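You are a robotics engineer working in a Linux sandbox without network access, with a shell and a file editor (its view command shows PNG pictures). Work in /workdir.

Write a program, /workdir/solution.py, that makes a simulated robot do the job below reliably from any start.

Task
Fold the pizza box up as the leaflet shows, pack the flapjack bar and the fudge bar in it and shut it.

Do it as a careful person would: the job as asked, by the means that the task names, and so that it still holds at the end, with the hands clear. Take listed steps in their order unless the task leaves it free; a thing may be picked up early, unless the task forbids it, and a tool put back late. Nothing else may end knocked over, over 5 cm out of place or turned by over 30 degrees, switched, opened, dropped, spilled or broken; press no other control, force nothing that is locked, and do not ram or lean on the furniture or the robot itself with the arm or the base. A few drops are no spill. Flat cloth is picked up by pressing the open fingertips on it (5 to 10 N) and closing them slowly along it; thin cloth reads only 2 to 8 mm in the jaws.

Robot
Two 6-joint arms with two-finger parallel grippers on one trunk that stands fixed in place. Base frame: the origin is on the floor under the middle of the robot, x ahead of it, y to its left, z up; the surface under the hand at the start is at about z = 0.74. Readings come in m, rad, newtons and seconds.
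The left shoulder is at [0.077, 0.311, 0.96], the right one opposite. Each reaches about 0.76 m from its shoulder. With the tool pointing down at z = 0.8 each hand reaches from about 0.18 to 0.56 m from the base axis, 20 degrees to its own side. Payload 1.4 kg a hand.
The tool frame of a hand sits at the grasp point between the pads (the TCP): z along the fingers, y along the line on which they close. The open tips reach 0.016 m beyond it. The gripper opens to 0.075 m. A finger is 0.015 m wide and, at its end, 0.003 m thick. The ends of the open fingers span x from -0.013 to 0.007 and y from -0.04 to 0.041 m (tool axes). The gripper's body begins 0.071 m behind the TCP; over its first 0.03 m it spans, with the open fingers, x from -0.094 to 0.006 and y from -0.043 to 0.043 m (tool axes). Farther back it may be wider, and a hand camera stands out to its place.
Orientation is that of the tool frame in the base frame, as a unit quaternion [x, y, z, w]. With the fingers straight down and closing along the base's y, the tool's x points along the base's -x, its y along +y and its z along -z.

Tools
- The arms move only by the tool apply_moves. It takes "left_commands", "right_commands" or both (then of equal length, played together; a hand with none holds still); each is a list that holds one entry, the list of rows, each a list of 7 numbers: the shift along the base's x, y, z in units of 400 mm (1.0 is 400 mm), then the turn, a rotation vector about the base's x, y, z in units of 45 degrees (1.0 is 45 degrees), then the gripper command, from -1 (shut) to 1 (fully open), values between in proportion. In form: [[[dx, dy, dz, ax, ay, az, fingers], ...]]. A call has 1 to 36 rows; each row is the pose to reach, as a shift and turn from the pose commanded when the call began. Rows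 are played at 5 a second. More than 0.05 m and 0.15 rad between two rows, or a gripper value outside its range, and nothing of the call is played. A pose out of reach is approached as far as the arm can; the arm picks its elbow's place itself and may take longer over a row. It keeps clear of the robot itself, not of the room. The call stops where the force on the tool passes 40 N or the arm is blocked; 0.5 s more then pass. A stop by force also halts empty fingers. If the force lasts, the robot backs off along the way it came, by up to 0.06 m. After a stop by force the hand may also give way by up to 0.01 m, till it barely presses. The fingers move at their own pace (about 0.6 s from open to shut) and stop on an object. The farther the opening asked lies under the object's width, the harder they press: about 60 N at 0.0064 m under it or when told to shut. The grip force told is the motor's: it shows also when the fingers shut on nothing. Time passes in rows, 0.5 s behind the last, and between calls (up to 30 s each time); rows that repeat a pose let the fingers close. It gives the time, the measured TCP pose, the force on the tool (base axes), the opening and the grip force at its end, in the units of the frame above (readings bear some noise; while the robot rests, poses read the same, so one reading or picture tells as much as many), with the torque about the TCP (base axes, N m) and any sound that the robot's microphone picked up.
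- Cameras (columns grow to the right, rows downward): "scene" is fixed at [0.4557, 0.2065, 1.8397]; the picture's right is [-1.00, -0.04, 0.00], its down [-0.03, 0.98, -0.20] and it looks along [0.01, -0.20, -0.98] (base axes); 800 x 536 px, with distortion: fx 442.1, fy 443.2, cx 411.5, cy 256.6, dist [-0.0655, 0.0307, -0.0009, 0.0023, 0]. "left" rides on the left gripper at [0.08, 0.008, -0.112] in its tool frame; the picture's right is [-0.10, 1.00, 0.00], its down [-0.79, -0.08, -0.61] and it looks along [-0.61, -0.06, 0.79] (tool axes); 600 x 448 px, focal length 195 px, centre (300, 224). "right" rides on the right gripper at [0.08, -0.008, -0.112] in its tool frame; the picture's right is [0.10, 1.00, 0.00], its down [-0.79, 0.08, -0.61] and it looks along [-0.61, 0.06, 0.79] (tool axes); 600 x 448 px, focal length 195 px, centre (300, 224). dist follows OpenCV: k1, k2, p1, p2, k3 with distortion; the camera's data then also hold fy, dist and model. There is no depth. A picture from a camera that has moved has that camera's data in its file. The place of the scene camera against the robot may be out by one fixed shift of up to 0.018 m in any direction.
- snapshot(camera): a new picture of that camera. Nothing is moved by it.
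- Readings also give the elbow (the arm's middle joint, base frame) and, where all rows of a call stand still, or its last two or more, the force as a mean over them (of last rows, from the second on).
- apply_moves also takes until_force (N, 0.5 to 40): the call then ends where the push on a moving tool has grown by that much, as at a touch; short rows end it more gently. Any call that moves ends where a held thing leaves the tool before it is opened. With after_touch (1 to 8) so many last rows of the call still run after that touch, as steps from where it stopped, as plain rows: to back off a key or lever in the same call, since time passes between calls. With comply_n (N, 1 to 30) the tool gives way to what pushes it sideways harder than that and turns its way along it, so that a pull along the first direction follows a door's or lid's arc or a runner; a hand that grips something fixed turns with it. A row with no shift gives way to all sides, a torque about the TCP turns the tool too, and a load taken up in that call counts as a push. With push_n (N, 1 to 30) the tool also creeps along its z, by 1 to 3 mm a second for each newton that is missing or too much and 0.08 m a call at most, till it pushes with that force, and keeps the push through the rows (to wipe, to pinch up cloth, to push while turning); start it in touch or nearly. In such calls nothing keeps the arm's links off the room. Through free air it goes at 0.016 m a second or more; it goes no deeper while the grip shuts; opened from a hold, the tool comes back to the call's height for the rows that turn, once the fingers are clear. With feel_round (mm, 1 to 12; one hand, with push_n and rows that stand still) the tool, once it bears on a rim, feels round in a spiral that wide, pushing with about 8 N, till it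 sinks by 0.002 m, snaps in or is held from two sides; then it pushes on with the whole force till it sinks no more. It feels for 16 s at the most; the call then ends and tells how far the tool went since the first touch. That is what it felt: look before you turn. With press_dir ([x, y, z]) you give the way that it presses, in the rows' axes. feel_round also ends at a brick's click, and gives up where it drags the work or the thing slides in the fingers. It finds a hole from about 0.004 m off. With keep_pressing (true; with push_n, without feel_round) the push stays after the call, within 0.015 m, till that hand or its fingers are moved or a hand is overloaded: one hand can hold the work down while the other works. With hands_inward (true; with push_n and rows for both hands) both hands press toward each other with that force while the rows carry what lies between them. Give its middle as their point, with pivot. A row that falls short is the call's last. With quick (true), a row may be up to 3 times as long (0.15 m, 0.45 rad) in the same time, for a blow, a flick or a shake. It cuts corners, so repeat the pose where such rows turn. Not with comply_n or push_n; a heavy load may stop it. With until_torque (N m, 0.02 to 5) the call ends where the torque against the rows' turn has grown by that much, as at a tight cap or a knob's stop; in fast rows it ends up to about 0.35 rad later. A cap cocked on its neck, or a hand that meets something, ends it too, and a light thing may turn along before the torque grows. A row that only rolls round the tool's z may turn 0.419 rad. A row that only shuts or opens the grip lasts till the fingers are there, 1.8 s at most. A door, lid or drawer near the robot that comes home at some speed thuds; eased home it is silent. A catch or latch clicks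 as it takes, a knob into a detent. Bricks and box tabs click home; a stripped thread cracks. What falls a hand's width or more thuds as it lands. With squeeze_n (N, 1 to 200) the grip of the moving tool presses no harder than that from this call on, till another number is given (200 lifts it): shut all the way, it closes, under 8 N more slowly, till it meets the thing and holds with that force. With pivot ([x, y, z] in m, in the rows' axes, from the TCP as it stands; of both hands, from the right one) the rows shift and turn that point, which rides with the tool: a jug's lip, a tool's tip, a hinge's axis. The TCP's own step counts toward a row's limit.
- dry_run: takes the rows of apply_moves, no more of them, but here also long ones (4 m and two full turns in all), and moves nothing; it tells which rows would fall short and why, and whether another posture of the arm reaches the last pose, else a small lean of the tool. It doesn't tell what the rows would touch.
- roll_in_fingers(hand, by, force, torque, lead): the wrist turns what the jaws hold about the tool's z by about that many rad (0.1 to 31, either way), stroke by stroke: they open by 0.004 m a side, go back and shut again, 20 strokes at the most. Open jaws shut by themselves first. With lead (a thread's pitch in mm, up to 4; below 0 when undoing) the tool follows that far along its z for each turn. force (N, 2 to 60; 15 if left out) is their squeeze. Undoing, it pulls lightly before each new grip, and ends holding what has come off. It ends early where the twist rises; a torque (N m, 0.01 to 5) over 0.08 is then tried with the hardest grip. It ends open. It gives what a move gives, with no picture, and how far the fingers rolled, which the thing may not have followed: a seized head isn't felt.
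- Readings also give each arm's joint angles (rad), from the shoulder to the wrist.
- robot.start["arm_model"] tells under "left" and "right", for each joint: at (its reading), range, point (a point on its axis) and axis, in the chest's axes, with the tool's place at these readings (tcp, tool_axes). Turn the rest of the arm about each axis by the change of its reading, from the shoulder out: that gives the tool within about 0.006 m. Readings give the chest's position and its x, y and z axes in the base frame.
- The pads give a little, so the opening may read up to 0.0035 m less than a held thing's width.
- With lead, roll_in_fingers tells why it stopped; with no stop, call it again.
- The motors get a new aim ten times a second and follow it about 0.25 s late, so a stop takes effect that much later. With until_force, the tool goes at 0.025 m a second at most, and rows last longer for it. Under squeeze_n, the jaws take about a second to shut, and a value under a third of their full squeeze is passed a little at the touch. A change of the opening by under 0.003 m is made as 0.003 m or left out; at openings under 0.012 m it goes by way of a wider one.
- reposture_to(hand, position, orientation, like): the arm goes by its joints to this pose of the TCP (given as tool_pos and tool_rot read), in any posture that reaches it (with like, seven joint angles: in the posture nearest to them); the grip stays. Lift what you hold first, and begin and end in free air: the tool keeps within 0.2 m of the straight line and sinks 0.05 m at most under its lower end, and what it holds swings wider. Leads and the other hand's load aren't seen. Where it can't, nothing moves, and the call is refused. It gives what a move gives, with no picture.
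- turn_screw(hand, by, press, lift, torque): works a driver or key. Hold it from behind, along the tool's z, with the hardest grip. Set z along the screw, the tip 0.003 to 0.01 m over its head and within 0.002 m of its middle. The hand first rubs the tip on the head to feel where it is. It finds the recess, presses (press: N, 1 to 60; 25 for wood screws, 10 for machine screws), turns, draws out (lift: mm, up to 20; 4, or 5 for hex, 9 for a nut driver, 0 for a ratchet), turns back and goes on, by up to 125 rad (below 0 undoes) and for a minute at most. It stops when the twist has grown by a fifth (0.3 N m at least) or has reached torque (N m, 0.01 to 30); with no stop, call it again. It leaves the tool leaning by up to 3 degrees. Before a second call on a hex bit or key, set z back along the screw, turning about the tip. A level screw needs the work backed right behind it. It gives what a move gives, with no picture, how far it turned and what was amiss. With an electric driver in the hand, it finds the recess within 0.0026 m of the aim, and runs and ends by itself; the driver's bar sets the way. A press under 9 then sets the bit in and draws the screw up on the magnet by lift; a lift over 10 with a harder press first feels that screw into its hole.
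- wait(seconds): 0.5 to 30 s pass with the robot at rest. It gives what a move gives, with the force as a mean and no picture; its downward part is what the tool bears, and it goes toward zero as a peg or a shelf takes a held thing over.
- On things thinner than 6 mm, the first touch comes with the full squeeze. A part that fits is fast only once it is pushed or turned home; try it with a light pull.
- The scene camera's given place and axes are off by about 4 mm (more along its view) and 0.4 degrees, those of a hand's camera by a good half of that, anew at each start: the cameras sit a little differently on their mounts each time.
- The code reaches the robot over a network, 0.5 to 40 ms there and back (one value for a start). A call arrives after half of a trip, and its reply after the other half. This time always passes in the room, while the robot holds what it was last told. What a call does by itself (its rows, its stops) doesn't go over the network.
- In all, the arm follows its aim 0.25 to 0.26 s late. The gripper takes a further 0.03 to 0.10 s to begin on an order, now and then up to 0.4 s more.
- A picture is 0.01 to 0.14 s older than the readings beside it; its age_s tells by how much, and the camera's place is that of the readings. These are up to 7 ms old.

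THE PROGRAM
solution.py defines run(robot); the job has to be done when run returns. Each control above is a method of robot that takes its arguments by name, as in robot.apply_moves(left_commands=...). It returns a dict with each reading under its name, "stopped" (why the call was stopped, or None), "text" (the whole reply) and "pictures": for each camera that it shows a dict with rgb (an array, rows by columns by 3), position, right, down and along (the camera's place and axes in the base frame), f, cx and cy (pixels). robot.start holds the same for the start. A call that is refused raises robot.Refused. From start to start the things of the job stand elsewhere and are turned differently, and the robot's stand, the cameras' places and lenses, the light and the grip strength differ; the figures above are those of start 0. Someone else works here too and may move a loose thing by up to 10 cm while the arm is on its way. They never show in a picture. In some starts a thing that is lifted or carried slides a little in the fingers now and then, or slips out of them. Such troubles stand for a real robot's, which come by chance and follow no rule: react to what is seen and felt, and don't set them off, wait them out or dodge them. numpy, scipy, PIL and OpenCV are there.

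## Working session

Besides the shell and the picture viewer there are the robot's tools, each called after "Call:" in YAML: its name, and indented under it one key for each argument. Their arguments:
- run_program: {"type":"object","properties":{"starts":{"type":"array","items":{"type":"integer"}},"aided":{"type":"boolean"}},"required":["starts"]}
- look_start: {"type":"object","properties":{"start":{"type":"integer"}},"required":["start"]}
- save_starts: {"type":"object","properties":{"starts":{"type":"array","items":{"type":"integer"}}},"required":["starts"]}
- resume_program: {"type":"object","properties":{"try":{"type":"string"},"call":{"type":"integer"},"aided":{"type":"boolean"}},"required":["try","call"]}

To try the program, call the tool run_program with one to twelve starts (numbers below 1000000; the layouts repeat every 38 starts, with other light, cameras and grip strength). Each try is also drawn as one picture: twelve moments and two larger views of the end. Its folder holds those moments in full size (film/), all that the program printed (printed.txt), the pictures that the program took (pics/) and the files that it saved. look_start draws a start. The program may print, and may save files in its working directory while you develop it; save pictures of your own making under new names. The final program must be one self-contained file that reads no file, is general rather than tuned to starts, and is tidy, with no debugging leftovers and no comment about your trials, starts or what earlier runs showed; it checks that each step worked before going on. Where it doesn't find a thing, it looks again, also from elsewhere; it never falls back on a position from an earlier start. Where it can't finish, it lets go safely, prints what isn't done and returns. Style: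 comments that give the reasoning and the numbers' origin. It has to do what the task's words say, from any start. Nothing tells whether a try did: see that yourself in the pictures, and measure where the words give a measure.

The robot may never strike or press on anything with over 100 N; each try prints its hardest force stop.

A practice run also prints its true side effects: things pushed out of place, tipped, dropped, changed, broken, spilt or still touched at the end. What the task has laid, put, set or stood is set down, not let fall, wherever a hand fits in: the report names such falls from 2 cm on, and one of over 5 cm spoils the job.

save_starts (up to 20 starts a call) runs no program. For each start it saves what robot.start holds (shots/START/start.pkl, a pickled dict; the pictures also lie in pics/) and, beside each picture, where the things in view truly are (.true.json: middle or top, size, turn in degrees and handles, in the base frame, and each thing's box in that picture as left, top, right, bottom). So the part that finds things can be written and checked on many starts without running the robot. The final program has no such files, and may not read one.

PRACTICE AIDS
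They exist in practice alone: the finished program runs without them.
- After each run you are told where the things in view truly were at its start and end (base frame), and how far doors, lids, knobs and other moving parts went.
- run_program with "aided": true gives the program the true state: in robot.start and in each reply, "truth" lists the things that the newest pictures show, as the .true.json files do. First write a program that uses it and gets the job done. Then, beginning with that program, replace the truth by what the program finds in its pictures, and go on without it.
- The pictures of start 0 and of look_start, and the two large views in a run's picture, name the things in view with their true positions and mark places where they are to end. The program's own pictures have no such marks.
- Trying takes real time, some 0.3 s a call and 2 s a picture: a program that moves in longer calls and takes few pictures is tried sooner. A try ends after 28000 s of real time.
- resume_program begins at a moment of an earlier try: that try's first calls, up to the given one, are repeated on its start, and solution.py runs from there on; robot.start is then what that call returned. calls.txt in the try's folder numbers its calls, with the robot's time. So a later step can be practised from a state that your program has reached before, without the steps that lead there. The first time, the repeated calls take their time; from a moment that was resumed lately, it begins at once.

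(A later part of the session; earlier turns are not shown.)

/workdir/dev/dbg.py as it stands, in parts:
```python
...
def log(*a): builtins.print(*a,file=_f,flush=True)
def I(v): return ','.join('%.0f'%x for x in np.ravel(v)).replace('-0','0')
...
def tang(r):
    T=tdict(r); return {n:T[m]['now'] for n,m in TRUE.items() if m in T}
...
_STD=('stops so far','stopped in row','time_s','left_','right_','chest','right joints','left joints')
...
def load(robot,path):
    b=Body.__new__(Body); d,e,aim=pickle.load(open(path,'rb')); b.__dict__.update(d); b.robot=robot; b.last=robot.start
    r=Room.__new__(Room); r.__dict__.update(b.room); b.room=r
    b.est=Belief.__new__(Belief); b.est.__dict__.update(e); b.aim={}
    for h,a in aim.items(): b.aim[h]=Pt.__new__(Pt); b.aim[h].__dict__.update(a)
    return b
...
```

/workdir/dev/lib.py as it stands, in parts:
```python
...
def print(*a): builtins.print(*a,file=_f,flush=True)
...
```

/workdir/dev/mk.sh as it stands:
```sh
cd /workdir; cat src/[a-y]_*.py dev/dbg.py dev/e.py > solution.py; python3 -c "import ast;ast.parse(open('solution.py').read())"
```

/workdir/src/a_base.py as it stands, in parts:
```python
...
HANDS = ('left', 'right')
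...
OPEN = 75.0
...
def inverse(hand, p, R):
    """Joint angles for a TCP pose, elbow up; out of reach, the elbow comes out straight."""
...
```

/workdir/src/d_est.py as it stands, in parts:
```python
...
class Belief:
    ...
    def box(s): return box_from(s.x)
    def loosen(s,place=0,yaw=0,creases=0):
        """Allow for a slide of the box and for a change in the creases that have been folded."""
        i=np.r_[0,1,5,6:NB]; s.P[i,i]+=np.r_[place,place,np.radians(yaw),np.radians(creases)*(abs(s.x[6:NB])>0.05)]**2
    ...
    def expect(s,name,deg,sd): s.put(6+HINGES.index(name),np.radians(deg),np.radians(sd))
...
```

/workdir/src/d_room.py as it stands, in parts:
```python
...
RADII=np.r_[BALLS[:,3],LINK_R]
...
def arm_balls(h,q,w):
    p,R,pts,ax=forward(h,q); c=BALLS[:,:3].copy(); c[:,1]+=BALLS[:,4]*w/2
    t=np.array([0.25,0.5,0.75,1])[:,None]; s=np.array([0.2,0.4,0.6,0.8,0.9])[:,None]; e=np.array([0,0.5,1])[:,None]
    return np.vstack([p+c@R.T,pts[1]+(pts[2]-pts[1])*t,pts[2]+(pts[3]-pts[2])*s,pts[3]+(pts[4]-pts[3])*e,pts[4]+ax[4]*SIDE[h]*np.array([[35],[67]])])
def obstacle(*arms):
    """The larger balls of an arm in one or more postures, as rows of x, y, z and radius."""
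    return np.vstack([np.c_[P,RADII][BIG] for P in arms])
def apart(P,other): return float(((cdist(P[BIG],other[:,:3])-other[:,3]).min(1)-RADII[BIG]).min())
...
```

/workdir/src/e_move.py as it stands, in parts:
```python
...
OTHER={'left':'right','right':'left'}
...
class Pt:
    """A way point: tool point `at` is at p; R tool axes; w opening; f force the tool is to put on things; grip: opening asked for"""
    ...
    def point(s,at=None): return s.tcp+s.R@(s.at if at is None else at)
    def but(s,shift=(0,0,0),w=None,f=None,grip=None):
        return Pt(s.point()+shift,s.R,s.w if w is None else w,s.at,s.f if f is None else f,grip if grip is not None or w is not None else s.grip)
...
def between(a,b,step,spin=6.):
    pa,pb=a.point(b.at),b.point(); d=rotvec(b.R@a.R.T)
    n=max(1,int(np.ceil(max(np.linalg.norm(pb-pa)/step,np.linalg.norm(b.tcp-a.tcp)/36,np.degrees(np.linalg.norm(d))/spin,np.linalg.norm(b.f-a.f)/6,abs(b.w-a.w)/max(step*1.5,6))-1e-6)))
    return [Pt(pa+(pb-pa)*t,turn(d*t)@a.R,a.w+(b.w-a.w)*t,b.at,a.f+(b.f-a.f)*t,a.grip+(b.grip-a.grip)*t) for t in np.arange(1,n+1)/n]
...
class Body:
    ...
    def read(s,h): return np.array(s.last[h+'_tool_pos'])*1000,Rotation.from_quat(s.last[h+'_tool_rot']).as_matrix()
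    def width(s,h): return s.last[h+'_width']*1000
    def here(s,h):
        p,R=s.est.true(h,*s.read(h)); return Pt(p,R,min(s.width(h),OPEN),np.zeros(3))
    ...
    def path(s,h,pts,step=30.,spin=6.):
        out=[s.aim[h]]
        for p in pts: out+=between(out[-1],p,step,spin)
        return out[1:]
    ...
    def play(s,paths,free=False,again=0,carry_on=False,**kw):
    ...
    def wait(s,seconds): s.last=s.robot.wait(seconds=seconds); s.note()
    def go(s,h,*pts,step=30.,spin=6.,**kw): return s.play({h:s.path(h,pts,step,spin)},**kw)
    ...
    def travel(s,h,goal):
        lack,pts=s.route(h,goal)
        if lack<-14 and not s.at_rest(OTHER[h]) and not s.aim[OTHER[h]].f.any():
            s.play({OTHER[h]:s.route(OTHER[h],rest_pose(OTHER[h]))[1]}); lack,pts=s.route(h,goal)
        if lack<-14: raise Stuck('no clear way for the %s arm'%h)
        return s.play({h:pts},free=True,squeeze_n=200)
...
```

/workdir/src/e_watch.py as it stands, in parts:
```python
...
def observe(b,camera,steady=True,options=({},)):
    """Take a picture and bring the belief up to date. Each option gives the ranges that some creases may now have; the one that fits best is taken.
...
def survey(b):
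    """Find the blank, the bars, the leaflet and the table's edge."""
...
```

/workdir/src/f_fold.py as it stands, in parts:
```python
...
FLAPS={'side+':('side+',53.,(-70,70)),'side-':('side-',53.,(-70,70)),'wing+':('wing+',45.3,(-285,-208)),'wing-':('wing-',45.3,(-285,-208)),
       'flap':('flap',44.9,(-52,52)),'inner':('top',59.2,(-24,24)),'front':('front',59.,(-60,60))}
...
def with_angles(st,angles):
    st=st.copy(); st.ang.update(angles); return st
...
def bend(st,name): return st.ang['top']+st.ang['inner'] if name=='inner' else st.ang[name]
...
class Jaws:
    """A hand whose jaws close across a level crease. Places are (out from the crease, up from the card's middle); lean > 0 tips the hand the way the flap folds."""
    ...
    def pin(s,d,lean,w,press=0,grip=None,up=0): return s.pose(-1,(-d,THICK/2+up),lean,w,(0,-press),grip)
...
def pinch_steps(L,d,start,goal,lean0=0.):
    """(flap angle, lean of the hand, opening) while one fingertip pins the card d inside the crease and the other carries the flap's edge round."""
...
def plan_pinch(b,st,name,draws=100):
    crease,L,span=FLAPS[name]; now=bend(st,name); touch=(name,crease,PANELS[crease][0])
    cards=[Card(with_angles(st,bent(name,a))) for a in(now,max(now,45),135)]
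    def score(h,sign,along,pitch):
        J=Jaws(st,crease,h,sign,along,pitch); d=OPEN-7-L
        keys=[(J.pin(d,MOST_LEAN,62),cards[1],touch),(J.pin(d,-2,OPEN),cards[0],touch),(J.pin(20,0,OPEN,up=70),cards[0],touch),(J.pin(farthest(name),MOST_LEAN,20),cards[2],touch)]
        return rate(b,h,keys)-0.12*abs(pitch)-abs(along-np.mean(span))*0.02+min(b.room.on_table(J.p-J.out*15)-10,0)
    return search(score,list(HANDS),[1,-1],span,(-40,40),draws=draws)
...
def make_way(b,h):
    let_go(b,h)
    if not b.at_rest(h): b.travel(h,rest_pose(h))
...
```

```bash
cd /workdir; cat > dev/e.py <<'EOF'
def trial(b,name,how,dd,squeeze,press=27,lean0=-2.2,mid=0.5,down=3):
    crease,L,_=FLAPS[name]; st=b.est.box(); J=Jaws(st,crease,*how); h=J.h; now=0
    d=min(dd,OPEN-7-L); S=pinch_steps(L,d,now,50,lean0); w0=min(L+d+9,OPEN)
    above=J.pin(d,lean0,w0,up=12)
    b.go(h,above,step=15,free=True,squeeze_n=200)
    off=(above.point()-b.here(h).point(above.at))*[1,1,0]
    def P(lean,w,f,grip=None,m=mid):
        pt=J.pin(d,lean,w,f,grip,up=-down-max(lean,0)/12).but(off*0.7,grip=grip)
        at=pt.at+Y*J.sign*w*m
        return Pt(pt.point(at),pt.R,pt.w,at,pt.f,pt.grip)
    rows=b.path(h,[J.pin(d,lean0,w0,up=-3).but(off*0.7)],step=12); rows+=rows[-1:]+between(rows[-1],P(lean0,w0,press),12); rows+=rows[-1:]
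    def tag():
        me=b.here(h); y=me.R[:,1]*J.sign
        return '[%.1f w%.0f/%.0f F%.0f a%.0f]'%(np.degrees(np.arcsin(y[2])),b.width(h)-L,b.last[h+'_finger_force'],b.last[h+'_force'][2],bend(with_angles(st,tang(b.last)),name))
    out=[]
    rows+=between(rows[-1],P(lean0,S[0,2],press,S[0,2]-20),2.7); rows+=rows[-1:]*3
    b.play({h:rows},again=2,squeeze_n=squeeze); out.append(tag()); d=b.width(h)+1-L; S=pinch_steps(L,d,now,50,lean0)
    for lo,hi in((0,17),(17,25),(25,35),(35,50)):
        b.play({h:[P(lean,w,press-3,w-20,0) for th,lean,w in S[lo+4:hi+1:4]]},again=2,squeeze_n=squeeze); out.append(tag())
        if b.last[h+'_finger_force']<2: break
    lean=S[min(hi,len(S)-1),1]
    log('--',name,'d%d sq%d'%(dd,squeeze),I(how[1:]),*out)
    b.go(h,J.pin(d,lean,OPEN,press*0.5),J.pin(d,0,OPEN,3),J.pin(d,0,OPEN,up=50),step=15,spin=8,squeeze_n=200,again=1,carry_on=True)
    for n,a in tang(b.last).items(): b.est.expect(n,a,2)
    b.est.loosen(place=4,yaw=1); observe(b,h,False)
def run(robot):
    b=Body(robot); survey(b); k=int(abs(robot.start['left_tool_pos'][0]+robot.start['right_tool_pos'][1])*1e4)
    for name in ('side-','side+','wing+','wing-','flap','inner'):
        value,how=plan_pinch(b,b.est.box(),name); h=how[0]
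        if value<3: continue
        make_way(b,OTHER[h]); b.travel(h,Jaws(b.est.box(),FLAPS[name][0],*how).pin(15,0,OPEN,up=30)); observe(b,h,False)
        k+=1; trial(b,name,how,*((15,11),(6,18),(6,11),(15,18))[k%4])
EOF
sh dev/mk.sh
```

```text
(no output)
```

Call:
run_program:
  starts: [0,1,9,16,26,33]
  aided: true

```text
start 0: the program ran to its end; ended at 90 s after 50 calls; force stops 0; side effects: none; picture: runs/067_start0/film.png
truly, at the start (base frame, m): pizza box middle [0.442, -0.146, 0.741], turned 143.0 degrees; flapjack bar middle [0.533, 0.101, 0.748], turned 121.0 degrees; pizza box inside top [0.441, -0.148, 0.743], turned 143.0 degrees; fudge bar middle [0.609, 0.224, 0.748], turned 173.0 degrees; pizza box right side middle [0.352, -0.077, 0.741], turned to 0.0 degrees (shut 90.0, open 0.0); pizza box right back ear middle [0.281, -0.171, 0.741], turned to 0.0 degrees (shut 90.0, open 0.0); pizza box back wall middle [0.37, -0.24, 0.741], turned to -0.0 degrees (shut 90.0, open 0.0); pizza box right front ear middle [0.424, 0.016, 0.741], turned to -0.0 degrees (shut 90.0, open 0.0); pizza box right lid wing middle [0.218, -0.27, 0.741], turned to 0.0 degrees (shut 90.0, open 0.0); pizza box lid middle [0.301, -0.33, 0.741], turned to 0.0 degrees (shut 90.0, open 0.0); pizza box front wall middle [0.514, -0.052, 0.741], turned to -0.0 degrees (shut 90.0, open 0.0); pizza box wall top middle [0.532, -0.029, 0.741], turned to -0.0 degrees (shut 90.0, open 0.0); pizza box left back ear middle [0.46, -0.308, 0.741], turned to 0.0 degrees (shut 90.0, open 0.0); pizza box left side middle [0.532, -0.215, 0.741], turned to 0.0 degrees (shut 90.0, open 0.0); pizza box inner wall middle [0.55, -0.005, 0.741], turned to -0.0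 degrees (shut 90.0, open 0.0); pizza box left lid wing middle [0.381, -0.395, 0.741], turned to 0.0 degrees (shut 90.0, open 0.0)
truly, at the end (base frame, m): pizza box middle [0.441, -0.148, 0.742], turned 143.0 degrees; flapjack bar middle [0.533, 0.101, 0.748], turned 121.0 degrees; pizza box inside top [0.44, -0.15, 0.743], turned 143.0 degrees; fudge bar middle [0.609, 0.224, 0.748], turned 173.0 degrees; pizza box inner wall middle [0.549, -0.007, 0.743], turned to 3.1 degrees (shut 90.0, open 0.0); pizza box wall top middle [0.531, -0.031, 0.742], turned to 0.2 degrees (shut 90.0, open 0.0); pizza box front wall middle [0.513, -0.054, 0.742], turned to -0.0 degrees (shut 90.0, open 0.0); pizza box right front ear middle [0.423, 0.013, 0.747], turned to 0.0 degrees (shut 90.0, open 0.0); pizza box left front ear middle [0.602, -0.124, 0.744], turned to 0.0 degrees (shut 90.0, open 0.0); pizza box right side middle [0.352, -0.08, 0.747], turned to 11.3 degrees (shut 90.0, open 0.0); pizza box left side middle [0.531, -0.217, 0.744], turned to 5.2 degrees (shut 90.0, open 0.0); pizza box lid flap middle [0.234, -0.418, 0.742], turned to 0.1 degrees (shut 90.0, open 0.0); pizza box lid middle [0.3, -0.332, 0.741], turned to -0.0 degrees (shut 90.0, open 0.0); pizza box left lid wing middle [0.38, -0.397, 0.742], turned to 0.1 degrees (shut 90.0, open 0.0); pizza box right lid wing middle [0.217, -0.272, 0.742], turned to 0.0 degrees (shut 90.0, open 0.0); pizza box back wall middle [0.369, -0.242, 0.741], turned to 0.0 degrees (shut 90.0, open 0.0)
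truly, parts that move: pizza box right side turns from 90 (shut) to 0 (open) degrees: 0 at the start, 0 to 28.3 on the way, 11.3 at the end; pizza box right back ear turns from 90 (shut) to 0 (open) degrees: 0 at the start, 0 to 0 on the way, 0 at the end; pizza box back wall turns from 90 (shut) to 0 (open) degrees: -0 at the start, -0 to -0 on the way, 0 at the end; pizza box right front ear turns from 90 (shut) to 0 (open) degrees: -0 at the start, -0 to -0 on the way, 0 at the end; pizza box right lid wing turns from 90 (shut) to 0 (open) degrees: 0 at the start, 0 to 0 on the way, 0 at the end; pizza box lid turns from 90 (shut) to 0 (open) degrees: 0 at the start, 0 to 0 on the way, -0 at the end; pizza box front wall turns from 90 (shut) to 0 (open) degrees: -0 at the start, -0.1 to 0.1 on the way, -0 at the end; pizza box wall top turns from 90 (shut) to 0 (open) degrees: -0 at the start, -0.1 to 10.9 on the way, 0.2 at the end

start 1: the program ran to its end; ended at 91 s after 52 calls; force stops 0; side effects: none; picture: runs/067_start1/film.png
truly, at the start (base frame, m): pizza box middle [0.388, -0.151, 0.741], turned 156.0 degrees; flapjack bar middle [0.337, 0.07, 0.748], turned -144.0 degrees; pizza box inside top [0.388, -0.152, 0.743], turned 156.0 degrees; fudge bar middle [0.563, 0.134, 0.748], turned 123.0 degrees; pizza box right side middle [0.285, -0.104, 0.741], turned to 0.0 degrees (shut 90.0, open 0.0); pizza box right back ear middle [0.237, -0.212, 0.741], turned to 0.0 degrees (shut 90.0, open 0.0); pizza box back wall middle [0.34, -0.259, 0.741], turned to -0.0 degrees (shut 90.0, open 0.0); pizza box right front ear middle [0.333, 0.003, 0.741], turned to -0.0 degrees (shut 90.0, open 0.0); pizza box front wall middle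 [0.437, -0.043, 0.741], turned to -0.0 degrees (shut 90.0, open 0.0); pizza box wall top middle [0.449, -0.015, 0.741], turned to -0.0 degrees (shut 90.0, open 0.0); pizza box left side middle [0.492, -0.197, 0.741], turned to -0.0 degrees (shut 90.0, open 0.0); pizza box right lid wing middle [0.199, -0.323, 0.741], turned to 0.0 degrees (shut 90.0, open 0.0); pizza box left back ear middle [0.443, -0.304, 0.741], turned to 0.0 degrees (shut 90.0, open 0.0); pizza box inner wall middle [0.461, 0.012, 0.741], turned to -0.0 degrees (shut 90.0, open 0.0); pizza box lid middle [0.294, -0.362, 0.741], turned to 0.0 degrees (shut 90.0, open 0.0); pizza box left front ear middle [0.54, -0.09, 0.741], turned to -0.0 degrees (shut 90.0, open 0.0)
truly, at the end (base frame, m): pizza box middle [0.387, -0.155, 0.741], turned 156.0 degrees; flapjack bar middle [0.336, 0.07, 0.748], turned -145.0 degrees; pizza box inside top [0.386, -0.156, 0.743], turned 156.0 degrees; fudge bar middle [0.563, 0.134, 0.748], turned 123.0 degrees; pizza box inner wall middle [0.46, 0.006, 0.749], turned to 17.5 degrees (shut 90.0, open 0.0); pizza box wall top middle [0.448, -0.02, 0.742], turned to -0.1 degrees (shut 90.0, open 0.0); pizza box front wall middle [0.436, -0.047, 0.742], turned to 0.0 degrees (shut 90.0, open 0.0); pizza box right front ear middle [0.333, -0.001, 0.745], turned to 0.2 degrees (shut 90.0, open 0.0); pizza box left front ear middle [0.538, -0.094, 0.746], turned to 0.0 degrees (shut 90.0, open 0.0); pizza box right side middle [0.284, -0.108, 0.745], turned to 6.5 degrees (shut 90.0, open 0.0); pizza box left side middle [0.49, -0.201, 0.746], turned to 9.9 degrees (shut 90.0, open 0.0); pizza box back wall middle [0.338, -0.263, 0.741], turned to -0.0 degrees (shut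 90.0, open 0.0); pizza box right back ear middle [0.236, -0.215, 0.745], turned to 0.0 degrees (shut 90.0, open 0.0); pizza box left back ear middle [0.441, -0.308, 0.746], turned to 0.0 degrees (shut 90.0, open 0.0); pizza box lid middle [0.292, -0.366, 0.741], turned to 0.0 degrees (shut 90.0, open 0.0); leaflet middle [0.816, -0.181, 0.873], turned -88.0 degrees
truly, parts that move: pizza box right side turns from 90 (shut) to 0 (open) degrees: 0 at the start, 0 to 24.6 on the way, 6.5 at the end; pizza box right back ear turns from 90 (shut) to 0 (open) degrees: 0 at the start, 0 to 0 on the way, 0 at the end; pizza box back wall turns from 90 (shut) to 0 (open) degrees: -0 at the start, -0 to 0.1 on the way, -0 at the end; pizza box right front ear turns from 90 (shut) to 0 (open) degrees: -0 at the start, -0 to 0.2 on the way, 0.2 at the end; pizza box front wall turns from 90 (shut) to 0 (open) degrees: -0 at the start, -0.1 to -0 on the way, 0 at the end; pizza box wall top turns from 90 (shut) to 0 (open) degrees: -0 at the start, -0.1 to 9.8 on the way, -0.1 at the end; pizza box left side turns from 90 (shut) to 0 (open) degrees: -0 at the start, -0 to 25.1 on the way, 9.9 at the end; pizza box right lid wing turns from 90 (shut) to 0 (open) degrees: 0 at the start, 0 to 0 on the way, 0 at the end

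start 9: the program ran to its end; ended at 66 s after 36 calls; force stops 0; side effects: none; picture: runs/067_start9/film.png
truly, at the start (base frame, m): pizza box middle [0.403, -0.129, 0.741], turned 116.0 degrees; flapjack bar middle [0.57, 0.179, 0.748], turned 94.0 degrees; pizza box inside top [0.401, -0.129, 0.743], turned 116.0 degrees; fudge bar middle [0.67, 0.077, 0.748], turned 99.0 degrees; pizza box back wall middle [0.296, -0.181, 0.741], turned to -0.0 degrees (shut 90.0, open 0.0); pizza box left back ear middle [0.347, -0.282, 0.741], turned to 0.0 degrees (shut 90.0, open 0.0); pizza box left side middle [0.453, -0.23, 0.741], turned to 0.0 degrees (shut 90.0, open 0.0); pizza box right back ear middle [0.247, -0.079, 0.741], turned to 0.0 degrees (shut 90.0, open 0.0); pizza box right side middle [0.352, -0.027, 0.741], turned to 0.0 degrees (shut 90.0, open 0.0); pizza box lid middle [0.195, -0.231, 0.741], turned to 0.0 degrees (shut 90.0, open 0.0); pizza box left lid wing middle [0.238, -0.325, 0.741], turned to 0.0 degrees (shut 90.0, open 0.0); pizza box front wall middle [0.509, -0.076, 0.741], turned to -0.0 degrees (shut 90.0, open 0.0); pizza box right lid wing middle [0.147, -0.14, 0.741], turned to 0.0 degrees (shut 90.0, open 0.0); pizza box left front ear middle [0.558, -0.178, 0.741], turned to -0.0 degrees (shut 90.0, open 0.0); pizza box wall top middle [0.535, -0.063, 0.741], turned to -0.0 degrees (shut 90.0, open 0.0); pizza box right front ear middle [0.458, 0.025, 0.741], turned to -0.0 degrees (shut 90.0, open 0.0)
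truly, at the end (base frame, m): pizza box middle [0.401, -0.126, 0.742], turned 117.0 degrees; flapjack bar middle [0.57, 0.179, 0.748], turned 94.0 degrees; pizza box inside top [0.4, -0.127, 0.743], turned 117.0 degrees; fudge bar middle [0.67, 0.077, 0.748], turned 99.0 degrees; pizza box right side middle [0.351, -0.026, 0.749], turned to 16.4 degrees (shut 90.0, open 0.0); pizza box right front ear middle [0.456, 0.026, 0.749], turned to 0.1 degrees (shut 90.0, open 0.0); pizza box right back ear middle [0.246, -0.079, 0.749], turned to 0.0 degrees (shut 90.0, open 0.0); pizza box front wall middle [0.507, -0.073, 0.742], turned to 0.0 degrees (shut 90.0, open 0.0); pizza box back wall middle [0.295, -0.179, 0.742], turned to 0.0 degrees (shut 90.0, open 0.0); pizza box wall top middle [0.534, -0.06, 0.742], turned to -0.0 degrees (shut 90.0, open 0.0); pizza box inner wall middle [0.56, -0.047, 0.742], turned to -0.0 degrees (shut 90.0, open 0.0); pizza box left side middle [0.451, -0.227, 0.748], turned to 14.4 degrees (shut 90.0, open 0.0); pizza box right lid wing middle [0.145, -0.14, 0.742], turned to 0.0 degrees (shut 90.0, open 0.0); pizza box left front ear middle [0.557, -0.174, 0.748], turned to 0.0 degrees (shut 90.0, open 0.0); pizza box left back ear middle [0.346, -0.279, 0.748], turned to 0.0 degrees (shut 90.0, open 0.0); pizza box lid middle [0.194, -0.23, 0.742], turned to -0.0 degrees (shut 90.0, open 0.0)
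truly, parts that move: pizza box back wall turns from 90 (shut) to 0 (open) degrees: -0 at the start, -0 to -0 on the way, 0 at the end; pizza box left back ear turns from 90 (shut) to 0 (open) degrees: 0 at the start, 0 to 0 on the way, 0 at the end; pizza box left side turns from 90 (shut) to 0 (open) degrees: 0 at the start, 0 to 40.1 on the way, 14.4 at the end; pizza box right back ear turns from 90 (shut) to 0 (open) degrees: 0 at the start, 0 to 0 on the way, 0 at the end; pizza box right side turns from 90 (shut) to 0 (open) degrees: 0 at the start, 0 to 32.3 on the way, 16.4 at the end; pizza box lid turns from 90 (shut) to 0 (open) degrees: 0 at the start, 0 to 0 on the way, -0 at the end; pizza box left lid wing turns from 90 (shut) to 0 (open) degrees: 0 at the start, 0 to 0 on the way, 0 at the end; pizza box front wall turns from 90 (shut) to 0 (open) degrees: -0 at the start, -0 to 0.1 on the way, 0 at the end

start 16: the program ran to its end; ended at 92 s after 52 calls; force stops 0; side effects: none; picture: runs/067_start16/film.png
truly, at the start (base frame, m): pizza box middle [0.387, -0.144, 0.741], turned 158.0 degrees; flapjack bar middle [0.295, 0.195, 0.748], turned 30.0 degrees; pizza box inside top [0.386, -0.145, 0.743], turned 158.0 degrees; fudge bar middle [0.592, 0.143, 0.748], turned 103.0 degrees; pizza box right side middle [0.282, -0.102, 0.741], turned to 0.0 degrees (shut 90.0, open 0.0); pizza box right back ear middle [0.238, -0.211, 0.741], turned to 0.0 degrees (shut 90.0, open 0.0); pizza box right front ear middle [0.325, 0.007, 0.741], turned to -0.0 degrees (shut 90.0, open 0.0); pizza box back wall middle [0.343, -0.254, 0.741], turned to -0.0 degrees (shut 90.0, open 0.0); pizza box inner wall middle [0.452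, 0.021, 0.741], turned to -0.0 degrees (shut 90.0, open 0.0); pizza box wall top middle [0.442, -0.006, 0.741], turned to -0.0 degrees (shut 90.0, open 0.0); pizza box front wall middle [0.43, -0.034, 0.741], turned to -0.0 degrees (shut 90.0, open 0.0); pizza box left side middle [0.492, -0.186, 0.741], turned to -0.0 degrees (shut 90.0, open 0.0); pizza box right lid wing middle [0.204, -0.324, 0.741], turned to 0.0 degrees (shut 90.0, open 0.0); pizza box left back ear middle [0.448, -0.295, 0.741], turned to 0.0 degrees (shut 90.0, open 0.0); pizza box lid middle [0.301, -0.359, 0.741], turned to 0.0 degrees (shut 90.0, open 0.0); pizza box left front ear middle [0.535, -0.077, 0.741], turned to -0.0 degrees (shut 90.0, open 0.0)
truly, at the end (base frame, m): pizza box middle [0.387, -0.149, 0.742], turned 158.0 degrees; flapjack bar middle [0.295, 0.195, 0.748], turned 30.0 degrees; pizza box inside top [0.386, -0.151, 0.743], turned 158.0 degrees; fudge bar middle [0.592, 0.143, 0.748], turned 103.0 degrees; pizza box inner wall middle [0.453, 0.015, 0.749], turned to 16.7 degrees (shut 90.0, open 0.0); pizza box wall top middle [0.442, -0.012, 0.741], turned to 0.0 degrees (shut 90.0, open 0.0); pizza box front wall middle [0.431, -0.039, 0.742], turned to -0.0 degrees (shut 90.0, open 0.0); pizza box right front ear middle [0.327, 0.002, 0.749], turned to 0.0 degrees (shut 90.0, open 0.0); pizza box left front ear middle [0.535, -0.082, 0.748], turned to 0.0 degrees (shut 90.0, open 0.0); pizza box right side middle [0.283, -0.107, 0.749], turned to 16.5 degrees (shut 90.0, open 0.0); pizza box left side middle [0.491, -0.191, 0.748], turned to 14.6 degrees (shut 90.0, open 0.0); pizza box back wall middle [0.343, -0.259, 0.741], turned to 0.0 degrees (shut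 90.0, open 0.0); pizza box right back ear middle [0.239, -0.216, 0.749], turned to 0.0 degrees (shut 90.0, open 0.0); pizza box left back ear middle [0.447, -0.3, 0.748], turned to 0.0 degrees (shut 90.0, open 0.0); leaflet middle [0.784, -0.148, 0.873], turned -98.0 degrees; pizza box lid middle [0.301, -0.364, 0.741], turned to -0.0 degrees (shut 90.0, open 0.0)
truly, parts that move: pizza box right side turns from 90 (shut) to 0 (open) degrees: 0 at the start, 0 to 45.3 on the way, 16.5 at the end; pizza box right back ear turns from 90 (shut) to 0 (open) degrees: 0 at the start, 0 to 0 on the way, 0 at the end; pizza box right front ear turns from 90 (shut) to 0 (open) degrees: -0 at the start, -0 to -0 on the way, 0 at the end; pizza box back wall turns from 90 (shut) to 0 (open) degrees: -0 at the start, -0 to -0 on the way, 0 at the end; pizza box inner wall turns from 90 (shut) to 0 (open) degrees: -0 at the start, -0.1 to 43.9 on the way, 16.7 at the end; pizza box wall top turns from 90 (shut) to 0 (open) degrees: -0 at the start, -0 to 11.3 on the way, 0 at the end; pizza box front wall turns from 90 (shut) to 0 (open) degrees: -0 at the start, -0.1 to -0 on the way, -0 at the end; pizza box left side turns from 90 (shut) to 0 (open) degrees: -0 at the start, -0 to 32.6 on the way, 14.6 at the end

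start 26: the program ran to its end; ended at 105 s after 54 calls; force stops 0; side effects: none; picture: runs/067_start26/film.png
truly, at the start (base frame, m): pizza box middle [0.404, -0.175, 0.741], turned 175.0 degrees; flapjack bar middle [0.431, 0.183, 0.748], turned 121.0 degrees; pizza box inside top [0.404, -0.176, 0.743], turned 175.0 degrees; fudge bar middle [0.575, 0.191, 0.748], turned 79.0 degrees; pizza box right side middle [0.292, -0.164, 0.741], turned to -0.0 degrees (shut 90.0, open 0.0); pizza box right front ear middle [0.303, -0.047, 0.741], turned to -0.0 degrees (shut 90.0, open 0.0); pizza box right back ear middle [0.281, -0.281, 0.741], turned to 0.0 degrees (shut 90.0, open 0.0); pizza box front wall middle [0.416, -0.057, 0.741], turned to -0.0 degrees (shut 90.0, open 0.0); pizza box wall top middle [0.419, -0.027, 0.741], turned to -0.0 degrees (shut 90.0, open 0.0); pizza box back wall middle [0.393, -0.292, 0.741], turned to -0.0 degrees (shut 90.0, open 0.0); pizza box inner wall middle [0.421, 0.002, 0.741], turned to -0.0 degrees (shut 90.0, open 0.0); pizza box left side middle [0.517, -0.185, 0.741], turned to 0.0 degrees (shut 90.0, open 0.0); pizza box left front ear middle [0.528, -0.068, 0.741], turned to -0.0 degrees (shut 90.0, open 0.0); pizza box right lid wing middle [0.28, -0.399, 0.741], turned to 0.0 degrees (shut 90.0, open 0.0); pizza box left back ear middle [0.506, -0.302, 0.741], turned to 0.0 degrees (shut 90.0, open 0.0); pizza box lid middle [0.382, -0.405, 0.741], turned to 0.0 degrees (shut 90.0, open 0.0)
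truly, at the end (base frame, m): pizza box middle [0.403, -0.182, 0.742], turned 175.0 degrees; flapjack bar middle [0.431, 0.183, 0.748], turned 121.0 degrees; pizza box inside top [0.403, -0.184, 0.743], turned 175.0 degrees; fudge bar middle [0.575, 0.191, 0.748], turned 79.0 degrees; pizza box inner wall middle [0.419, -0.006, 0.748], turned to 14.6 degrees (shut 90.0, open 0.0); pizza box wall top middle [0.416, -0.034, 0.741], turned to 0.0 degrees (shut 90.0, open 0.0); pizza box front wall middle [0.413, -0.064, 0.742], turned to -0.0 degrees (shut 90.0, open 0.0); pizza box right front ear middle [0.301, -0.055, 0.742], turned to 0.0 degrees (shut 90.0, open 0.0); pizza box left front ear middle [0.526, -0.075, 0.744], turned to 0.0 degrees (shut 90.0, open 0.0); pizza box right side middle [0.29, -0.172, 0.742], turned to 0.0 degrees (shut 90.0, open 0.0); pizza box left side middle [0.516, -0.192, 0.744], turned to 6.4 degrees (shut 90.0, open 0.0); pizza box back wall middle [0.393, -0.3, 0.742], turned to 0.0 degrees (shut 90.0, open 0.0); pizza box right back ear middle [0.28, -0.289, 0.742], turned to 0.0 degrees (shut 90.0, open 0.0); pizza box left back ear middle [0.505, -0.309, 0.744], turned to 0.0 degrees (shut 90.0, open 0.0); leaflet middle [0.783, -0.148, 0.873], turned -87.0 degrees; pizza box lid middle [0.383, -0.412, 0.741], turned to 0.0 degrees (shut 90.0, open 0.0)
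truly, parts that move: pizza box right side turns from 90 (shut) to 0 (open) degrees: -0 at the start, -0 to -0 on the way, 0 at the end; pizza box right front ear turns from 90 (shut) to 0 (open) degrees: -0 at the start, -0 to -0 on the way, 0 at the end; pizza box right back ear turns from 90 (shut) to 0 (open) degrees: 0 at the start, 0 to 0 on the way, 0 at the end; pizza box front wall turns from 90 (shut) to 0 (open) degrees: -0 at the start, -0.1 to 0.1 on the way, -0 at the end; pizza box wall top turns from 90 (shut) to 0 (open) degrees: -0 at the start, -0 to 13.2 on the way, 0 at the end; pizza box back wall turns from 90 (shut) to 0 (open) degrees: -0 at the start, -0 to -0 on the way, 0 at the end; pizza box inner wall turns from 90 (shut) to 0 (open) degrees: -0 at the start, -0 to 40.2 on the way, 14.6 at the end; pizza box left side turns from 90 (shut) to 0 (open) degrees: 0 at the start, 0 to 16.7 on the way, 6.4 at the end

start 33: the program ran to its end; ended at 73 s after 41 calls; force stops 0; side effects: none; picture: runs/067_start33/film.png
truly, at the start (base frame, m): pizza box middle [0.396, -0.158, 0.741], turned 116.0 degrees; flapjack bar middle [0.558, 0.104, 0.748], turned -144.0 degrees; pizza box inside top [0.395, -0.158, 0.743], turned 116.0 degrees; fudge bar middle [0.66, 0.07, 0.748], turned -165.0 degrees; pizza box back wall middle [0.29, -0.209, 0.741], turned to -0.0 degrees (shut 90.0, open 0.0); pizza box left side middle [0.445, -0.26, 0.741], turned to 0.0 degrees (shut 90.0, open 0.0); pizza box left back ear middle [0.339, -0.31, 0.741], turned to 0.0 degrees (shut 90.0, open 0.0); pizza box right side middle [0.348, -0.055, 0.741], turned to 0.0 degrees (shut 90.0, open 0.0); pizza box right back ear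 middle [0.242, -0.106, 0.741], turned to 0.0 degrees (shut 90.0, open 0.0); pizza box lid middle [0.188, -0.257, 0.741], turned to 0.0 degrees (shut 90.0, open 0.0); pizza box front wall middle [0.503, -0.107, 0.741], turned to -0.0 degrees (shut 90.0, open 0.0); pizza box left lid wing middle [0.229, -0.352, 0.741], turned to 0.0 degrees (shut 90.0, open 0.0); pizza box left front ear middle [0.551, -0.209, 0.741], turned to -0.0 degrees (shut 90.0, open 0.0); pizza box wall top middle [0.53, -0.094, 0.741], turned to -0.0 degrees (shut 90.0, open 0.0); leaflet middle [0.642, -0.299, 0.873], turned -138.0 degrees; pizza box right lid wing middle [0.14, -0.166, 0.741], turned to 0.0 degrees (shut 90.0, open 0.0)
truly, at the end (base frame, m): pizza box middle [0.396, -0.157, 0.741], turned 116.0 degrees; flapjack bar middle [0.558, 0.104, 0.748], turned -144.0 degrees; pizza box inside top [0.395, -0.158, 0.743], turned 116.0 degrees; fudge bar middle [0.66, 0.07, 0.748], turned -165.0 degrees; pizza box right side middle [0.348, -0.056, 0.75], turned to 17.7 degrees (shut 90.0, open 0.0); pizza box right front ear middle [0.454, -0.005, 0.75], turned to 0.0 degrees (shut 90.0, open 0.0); pizza box right back ear middle [0.242, -0.107, 0.75], turned to 0.0 degrees (shut 90.0, open 0.0); pizza box front wall middle [0.503, -0.106, 0.742], turned to 0.0 degrees (shut 90.0, open 0.0); pizza box back wall middle [0.29, -0.208, 0.742], turned to 0.0 degrees (shut 90.0, open 0.0); pizza box wall top middle [0.53, -0.093, 0.742], turned to -0.0 degrees (shut 90.0, open 0.0); pizza box inner wall middle [0.556, -0.08, 0.742], turned to -0.0 degrees (shut 90.0, open 0.0); pizza box left side middle [0.445, -0.258, 0.75], turned to 18.8 degrees (shut 90.0, open 0.0); pizza box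 right lid wing middle [0.14, -0.166, 0.742], turned to 0.0 degrees (shut 90.0, open 0.0); pizza box left front ear middle [0.551, -0.207, 0.75], turned to 0.0 degrees (shut 90.0, open 0.0); pizza box left back ear middle [0.339, -0.309, 0.75], turned to 0.0 degrees (shut 90.0, open 0.0); pizza box lid middle [0.188, -0.257, 0.742], turned to -0.0 degrees (shut 90.0, open 0.0)
truly, parts that move: pizza box back wall turns from 90 (shut) to 0 (open) degrees: -0 at the start, -0 to -0 on the way, 0 at the end; pizza box left side turns from 90 (shut) to 0 (open) degrees: 0 at the start, 0 to 46.5 on the way, 18.8 at the end; pizza box left back ear turns from 90 (shut) to 0 (open) degrees: 0 at the start, 0 to 0 on the way, 0 at the end; pizza box right side turns from 90 (shut) to 0 (open) degrees: 0 at the start, 0 to 46 on the way, 17.7 at the end; pizza box right back ear turns from 90 (shut) to 0 (open) degrees: 0 at the start, 0 to 0 on the way, 0 at the end; pizza box lid turns from 90 (shut) to 0 (open) degrees: 0 at the start, 0 to 0 on the way, -0 at the end; pizza box front wall turns from 90 (shut) to 0 (open) degrees: -0 at the start, -0 to -0 on the way, 0 at the end; pizza box left lid wing turns from 90 (shut) to 0 (open) degrees: 0 at the start, 0 to 0 on the way, 0 at the end
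```

```bash
cd /workdir; for d in runs/067*; do echo $d; grep -E '^--|!!' $d/out.txt | cut -c1-220; done
```

```text
runs/067_start0
-- side- d6 sq11 -1,1,0 [-3.5 w4/11 F23 a0] [11.6 w3/8 F22 a17] [20.3 w-16/0 F22 a5]
-- side+ d15 sq18 1,-1,-8 [-2.0 w11/14 F27 a0] [10.2 w10/17 F25 a15] [19.1 w2/9 F24 a24] [25.9 w-4/13 F22 a28] [38.5 w-12/0 F19 a11]
   !!  ["right OOR: row 9 (row 9: the arm would meet the robot's body; short by 0.003 m and 0.0 rad)"]
-- flap d15 sq11 -1,-48,0 [-2.0 w24/0 F26 a0] [7.6 w7/0 F23 a0]
   !! row 10 (left hand): the arm was blocked (hand on so 
   !! row 2 (left hand): the arm was blocked|ose is now t 
   !! row 4 (left hand): the arm was blocked|ose is now t 
-- inner d6 sq18 1,5,-25 [-2.4 w8/0 F3 a0] [13.3 w-4/12 F28 a17] [22.2 w-5/18 F1 a26] [28.6 w-8/0 F2 a3]
runs/067_start1
-- side- d6 sq11 -1,1,0 [-3.3 w6/14 F24 a0] [10.5 w5/10 F23 a16] [18.5 w5/7 F25 a25] [26.7 w-11/0 F24 a10]
-- side+ d15 sq18 1,-3,-6 [-1.6 w13/15 F27 a0] [11.0 w12/15 F25 a16] [19.6 w3/7 F21 a25] [26.6 w-4/8 F17 a24] [38.2 w-11/0 F18 a5]
   !!  ["right OOR: row 4 (row 4: the arm would meet the robot's body; short by 0.004 m and 0.017 rad)"]
-- flap d15 sq11 -1,-11,0 [-2.4 w24/0 F9 a0] [8.0 w7/1 F4 a0]
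-- inner d6 sq18 1,24,-2 [-3.2 w5/14 F24 a0] [12.4 w0/9 F22 a18] [21.0 w-6/16 F24 a27] [29.1 w-7/15 F24 a35] [43.1 w-12/16 F20 a48]
runs/067_start16
-- side- d15 sq11 -1,1,0 [-3.2 w14/14 F24 a0] [8.4 w13/9 F22 a15] [15.7 w12/14 F24 a24] [22.2 w11/9 F26 a33] [34.0 w-9/0 F26 a15]
-- side+ d6 sq18 1,-1,-8 [-2.0 w4/15 F28 a0] [13.9 w-1/11 F25 a17] [22.4 w-5/16 F22 a25] [29.4 w-5/15 F21 a32] [42.6 w-5/15 F18 a45]
   !!  ["right OOR: row 7 (row 7: the arm would meet the robot's body; short by 0.003 m and 0.0 rad)"]
-- flap d6 sq11 -1,-1,0 [-2.7 w15/0 F19 a0] [8.0 w-3/0 F16 a0]
-- inner d15 sq18 1,22,-2 [-3.1 w5/14 F24 a0] [12.6 w-4/7 F19 a17] [20.9 w-5/16 F22 a26] [28.4 w-7/15 F23 a35] [42.5 w-12/15 F22 a47]
runs/067_start26
-- side- d15 sq11 -1,0,0 [-3.2 w13/14 F24 a0] [9.8 w12/10 F22 a17] [16.6 w-6/0 F23 a6]
-- wing- d6 sq18 1,-274,7 [-3.1 w5/15 F22 a0] [11.0 w4/14 F23 a17] [20.7 w-4/15 F23 a24] [28.0 w-4/15 F23 a32] [41.7 w-4/14 F26 a45]
-- flap d6 sq11 -1,-1,0 [-3.4 w2/8 F22 a0] [12.1 w-2/14 F21 a15] [19.8 w-2/8 F22 a23] [27.2 w-3/8 F22 a30] [41.2 w-4/8 F25 a44]
-- inner d15 sq18 1,8,0 [-3.3 w8/14 F22 a0] [10.6 w6/15 F21 a18] [18.9 w0/8 F18 a26] [26.3 w-6/11 F19 a32] [39.4 w-12/14 F18 a44]
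runs/067_start33
-- side- d15 sq11 -1,-40,0 [-2.7 w16/10 F25 a-0] [9.4 w15/13 F22 a16] [16.4 w14/9 F22 a25] [22.4 w12/9 F24 a33] [34.6 w6/7 F26 a46]
-- side+ d6 sq18 1,2,0 [-3.2 w2/14 F25 a0] [11.6 w2/14 F20 a16] [21.1 w-2/9 F25 a25] [28.3 w-4/15 F23 a32] [42.3 w-5/15 F23 a46]
runs/067_start9
-- side- d15 sq18 -1,1,0 [-2.8 w14/15 F25 a0] [9.7 w13/16 F22 a16] [17.2 w7/8 F20 a24] [24.6 w1/8 F23 a30] [36.7 w-5/15 F24 a40]
-- side+ d15 sq11 1,2,0 [-2.9 w12/13 F24 a0] [10.2 w11/9 F21 a16] [17.4 w8/8 F23 a24] [24.4 w6/8 F25 a32] [36.6 w-12/0 F22 a16]
```

```bash
cd /workdir; grep -n '^#' runs/063_start0/out.txt | cut -c1-120 | sed -n 1,70p; awk '/#roll/{f=1} f{print; n++} n>48{exit}' runs/063_start0/out.txt | cut -c1-220
```

```text
9:#pinch side- 13:r,-1,1,0  t29 cpu5
27:#pinch side- 13:r,-1,-5,0  t88 cpu8
44:#pinch side- 13:r,-1,-5,0  t143 cpu10
58:#pinch side+ 12:r,1,-2,-13  t210 cpu12
66:#crease side+ 15:l,-1,32,0,-16 hold -75,-50,0,-2,4,34 t234 cpu14
76:#crease side+ 10:l,-1,32,0,-12 hold -1,-50,0,11,16,20 t267 cpu16
86:#crease side+ 10:r,1,-34,0,-13 hold 76,0,0,26,-30,22 t305 cpu19
96:#crease side+ 10:r,1,-34,0,-13 hold 76,0,0,26,-30,22 t342 cpu21
103:#crease side- 14:r,-1,-11,-2,-1 hold 99,21,0,12,-17,94 t363 cpu22
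112:#turn bear+ 9:r,-12,7,-92,27,0 hold 99,21,0,12,-17,94 t396 cpu24
119:#turn bear- 11:r,32,7,6,28,0 hold 99,21,0,12,-17,94 t424 cpu26
125:#turn fear+ 13:l,7,-11,70,23,0 hold -57,-3,0,2,10,60 t442 cpu28
143:#turn fear- 9:l,42,3,67,23,0 hold -125,-1,0,2,4,-56 t505 cpu41
151:#pinch inner -0:r,1,11,-16  t532 cpu42
165:#pinch inner 1:r,1,5,-21  t578 cpu44
170:#true side+ 15:l,-1,39,0,-12 hold -48,-26,0,1,6,21 t591 cpu45
179:#true side- 15:r,-1,-24,0,-12 hold 30,32,0,12,-7,-62 t624 cpu47
195:#roll the front 11:l,1,42,-14,-27 hold -38,20,0,12,6,-42 t673 cpu58
237:#pinch wing+ 13:r,1,-252,-2  t802 cpu69
252:#pinch wing- 13:r,-1,-231,0  t842 cpu71
269:#true bear+ 8:r,31,-8,-85,28,1 hold 89,52,52,36,-6,48 t897 cpu77
277:#true bear+ 8:r,28,-14,-83,27,1 hold 89,55,52,38,-5,31 t929 cpu82
283:#pinch wing+ 13:r,1,-251,0  t949 cpu84
288:#crease wing+ 15:l,1,-237,0,-12 hold -223,-45,0,2,11,-5 t975 cpu86
296:#crease wing- 14:r,-1,-275,-1,-18 hold -286,24,0,23,-5,-50 t1001 cpu89
307:#crease wing- 14:r,-1,-235,0,-12 hold -286,24,0,23,-5,-50 t1038 cpu91
322:#true bear- 9:r,21,19,100,18,1 hold 89,3,52,23,-6,52 t1078 cpu101
330:#pinch flap 9:r,-1,18,-8  t1114 cpu102
341:#raise the back 10:r,w,1,111,-25,-2 hold 89,5,52,22,5,61 t1150 cpu106
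354:#pack the flapjack 0  t1189 cpu107
364:#pack the fudge 0  t1216 cpu109
372:#pack the fudge 0  t1230 cpu111
381:#shut the lid 12:r,-1,0,-3,-43 hold 89,38,52,21,-4,0 t1252 cpu114
405:#shut the lid -4:r,-1,0,-1,-40 hold 89,37,52,17,-8,1 t1310 cpu133
419:#shut the lid -65:r,1,30,25,-39  t1380 cpu158
422:#shut the lid -65:r,1,30,25,-39  t1380 cpu158
425:#shut the lid -65:r,1,30,25,-39  t1380 cpu158
428:#shut the lid -65:r,1,30,25,-39  t1380 cpu159
#roll the front 11:l,1,42,-14,-27 hold -38,20,0,12,6,-42 t673 cpu58
  v78r  0.88/329  
    hold r -46,20,0 e -8,0,-2 F -1,0,21 w0/46 | 
  v79l  0.75/305  
    80 l 157,43,52 e 1,2,-6 F 5,-7,-1 w0/41 | front=12 top=23 inner=43
    115 l 119,42,77 e 2,1,-3 F 5,-6,1 w18/0 | front=42 top=27 inner=49
    148 l 76,42,80 e -1,0,1 F 2,1,2 w60/0 | front=74 side+=83 fear+=87 fear-=86
    180 l 61,42,60 e 2,0,0 F 1,1,4 w57/1 | front=83 top=31 inner=71 fear+=88 fear-=88
    205 l 57,41,41 e -1,0,-4 F 0,2,4 w39/0 | front=88 inner=94
    down l 88,42,32 e -4,0,12 F 4,6,11 w26/14 | top=34 inner=112 side+=85 side-=85
    hard l 95,41,31 e 2,-1,14 F -1,4,5 w8/60 | front=91 top=54 inner=124 side+=87 side-=87 fear+=90 fear-=90
    eased l 90,42,4 e 0,1,-7 F 0,2,5 w10/7 | top=57 inner=121
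press 9 86,-61,52,5,29,30
  v80r  0.72/95 top=59 inner=120 ERR top:80~2 inner:100~2
    15 r 85,-63,55 e 0,0,1 F 2,-1,15 w2/0 | top=63 inner=116
   !!  ['heard: click, click']
    30 r 82,-63,49 e -4,-1,-6 F 4,-1,28 w1/0 | top=81 inner=99 side+=89 side-=89
   !!  ['left OOR: row 3 (row 3: the arm would meet the other arm; short by 0.01 m and 0.0 rad)']
  v81l  0.66/223 top=83 inner=96 
@21 727.7
pinch wing+ only -15
  places 1 best 13
shift 396,-138,53 -> 470,-35,60 4:s,l,-1,-1,-1,0 side+ 1
  v82l FAIL 0.01/26 top=75 inner=104 back=16 B264,-165,11 TILT16 ERR B132,27,42 back:0~0
STUCK the box is not as expected
refind 0.43 272,-148,18
  v83r none 0.68/269 back=2 B272,-148,20 
  v84r none 0.92/215  
@22 772.4
pinch wing+ only -66
  places 1 best 13
shift 270,-146,19 -> 560,-80,30 4:s,r,-1,-11,-2,0 side- 0.7
  v85r  0.64/164  
    grasp r -13,-88,36 e -1,0,-1 F 2,0,2 w3/22 | TILT1
    there r 209,-114,37 e 2,-1,0 F -3,1,0 w2/22 | B478,-99,27 TILT2
  v86r  0.74/194  ERR fear-:84~5
shift 477,-99,27 -> 560,-80,30 4:s,r,1,2,-22,0 side+ 1
  v87r  0.62/169  
    grasp r 3,86,40 e 1,0,3 F -1,0,3 w3/12 | 
    there r 81,64,40 e 1,-1,3 F -7,1,1 w3/11 | B561,-78,30 TILT1
  v88r  0.85/231  ERR side+:95~1
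@23 802.3
#pinch wing+ 13:r,1,-252,-2  t802 cpu69
  v89r  0.86/254  ERR side+:95~1
    catch r -252,65,0 e 0,5,1 F 4,0,18 w64/9 | 
    d20 50,32,59 r -251,55,-4 e 1,-8,-1 F 1,3,19 w40/0 | 
  v90r  0.82/254  ERR side+:95~1
    catch r -253,61,0 e -1,2,1 F 2,1,18 w65/13 | 
    d21 50,32,61 r -253,54,-2 e -1,-7,1 F 3,1,19 w47/0 | wing+=4
```

```bash
cd /workdir; sed -n 326,346p runs/063_start0/calls.txt | cut -c1-200; ls runs/063_start0 | grep -v '^v\|^ck' ; ls runs/063_start0/pics | sed -n 1,5p; grep -h 'blocked' -r runs/06[0-7]*/out.txt | head; python3 - <<'EOF'
import pickle,numpy as np
for n in (80,81,82):
    import glob
    name,pic,tool,pr,T=pickle.load(open(glob.glob('/workdir/runs/063_start0/v%03d.pkl'%n)[0],'rb')); print(n,name,tool[0],T[0])
EOF
```

```text
326 706.0 s apply_moves
327 707.9 s apply_moves
328 709.8 s apply_moves
329 716.5 s apply_moves
330 716.5 s snapshot
331 717.7 s apply_moves
332 718.6 s apply_moves
333 719.6 s apply_moves
334 721.1 s apply_moves
335 722.6 s apply_moves
336 724.7 s wait
337 726.6 s apply_moves
338 727.7 s apply_moves
339 727.8 s snapshot
340 733.4 s apply_moves
341 737.9 s apply_moves
342 738.7 s reposture_to
343 738.7 s snapshot
344 746.1 s apply_moves
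345 746.1 s snapshot
346 748.5 s apply_moves
calls.txt
film
film.png
out.txt
pics
printed.txt
solution.py
000_left.json
000_left.png
000_right.json
000_right.png
000_scene.json
   !! row 3 (right hand): the arm was blocked (hand on so 
   !! row 10 (left hand): the arm was blocked (hand on so 
   !! row 2 (left hand): the arm was blocked|ose is now t 
   !! row 4 (left hand): the arm was blocked|ose is now t 
80 right [ 498.4 -109.5  849.5] [ 395.         -139.6          53.67751714]
81 left [415.3 -27.6 764.6] [ 395.         -138.6          53.67751714]
82 left [332.3 -83.  827. ] [ 264. -165.   11.]
```

```bash
cd /workdir; cat > dev/e.py <<'EOF'
def run(robot):
    def mv(h,rows):
        t=robot.wait(seconds=0.5); r=robot.apply_moves(**{h+'_commands':[rows]}); log(h,len(rows),r['time_s']-t['time_s'],t[h+'_tool_pos'],r[h+'_tool_pos'],r['stopped'],[l for l in r['text'].split('\n') if not l.startswith(_STD[2:])])
    for h in HANDS: log(h,robot.start[h+'_tool_pos'],robot.start[h+'_tool_rot'],robot.start[h+'_joint angles'])
    b=Body(robot); P={h:arm_balls(h,inverse(h,*b.read(h)),b.width(h)) for h in HANDS}; log('apart',apart(P['left'],obstacle(P['right'])))
    mv('left',[[0,0,k*14/400,0,0,0,-0.3] for k in range(0,7)])
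    b.last=robot.wait(seconds=0.5); P={h:arm_balls(h,inverse(h,*b.read(h)),b.width(h)) for h in HANDS}; log('apart',apart(P['left'],obstacle(P['right'])))
    D=cdist(P['left'],P['right'])-RADII-RADII[:,None]; i,j=np.unravel_index(D.argmin(),D.shape); log(i,j,len(RADII),D.min(),P['left'][i],P['right'][j],RADII[i],RADII[j])
    mv('left',[[0,0,0,0,0,0,-0.3]]*3)
    mv('right',[[0,-k*14/400,k*14/400,0,0,0,-0.3] for k in range(0,7)])
    mv('left',[[0,0,0,0,0,0,-0.3]]*3)
EOF
sh dev/mk.sh
```

```text
(no output)
```

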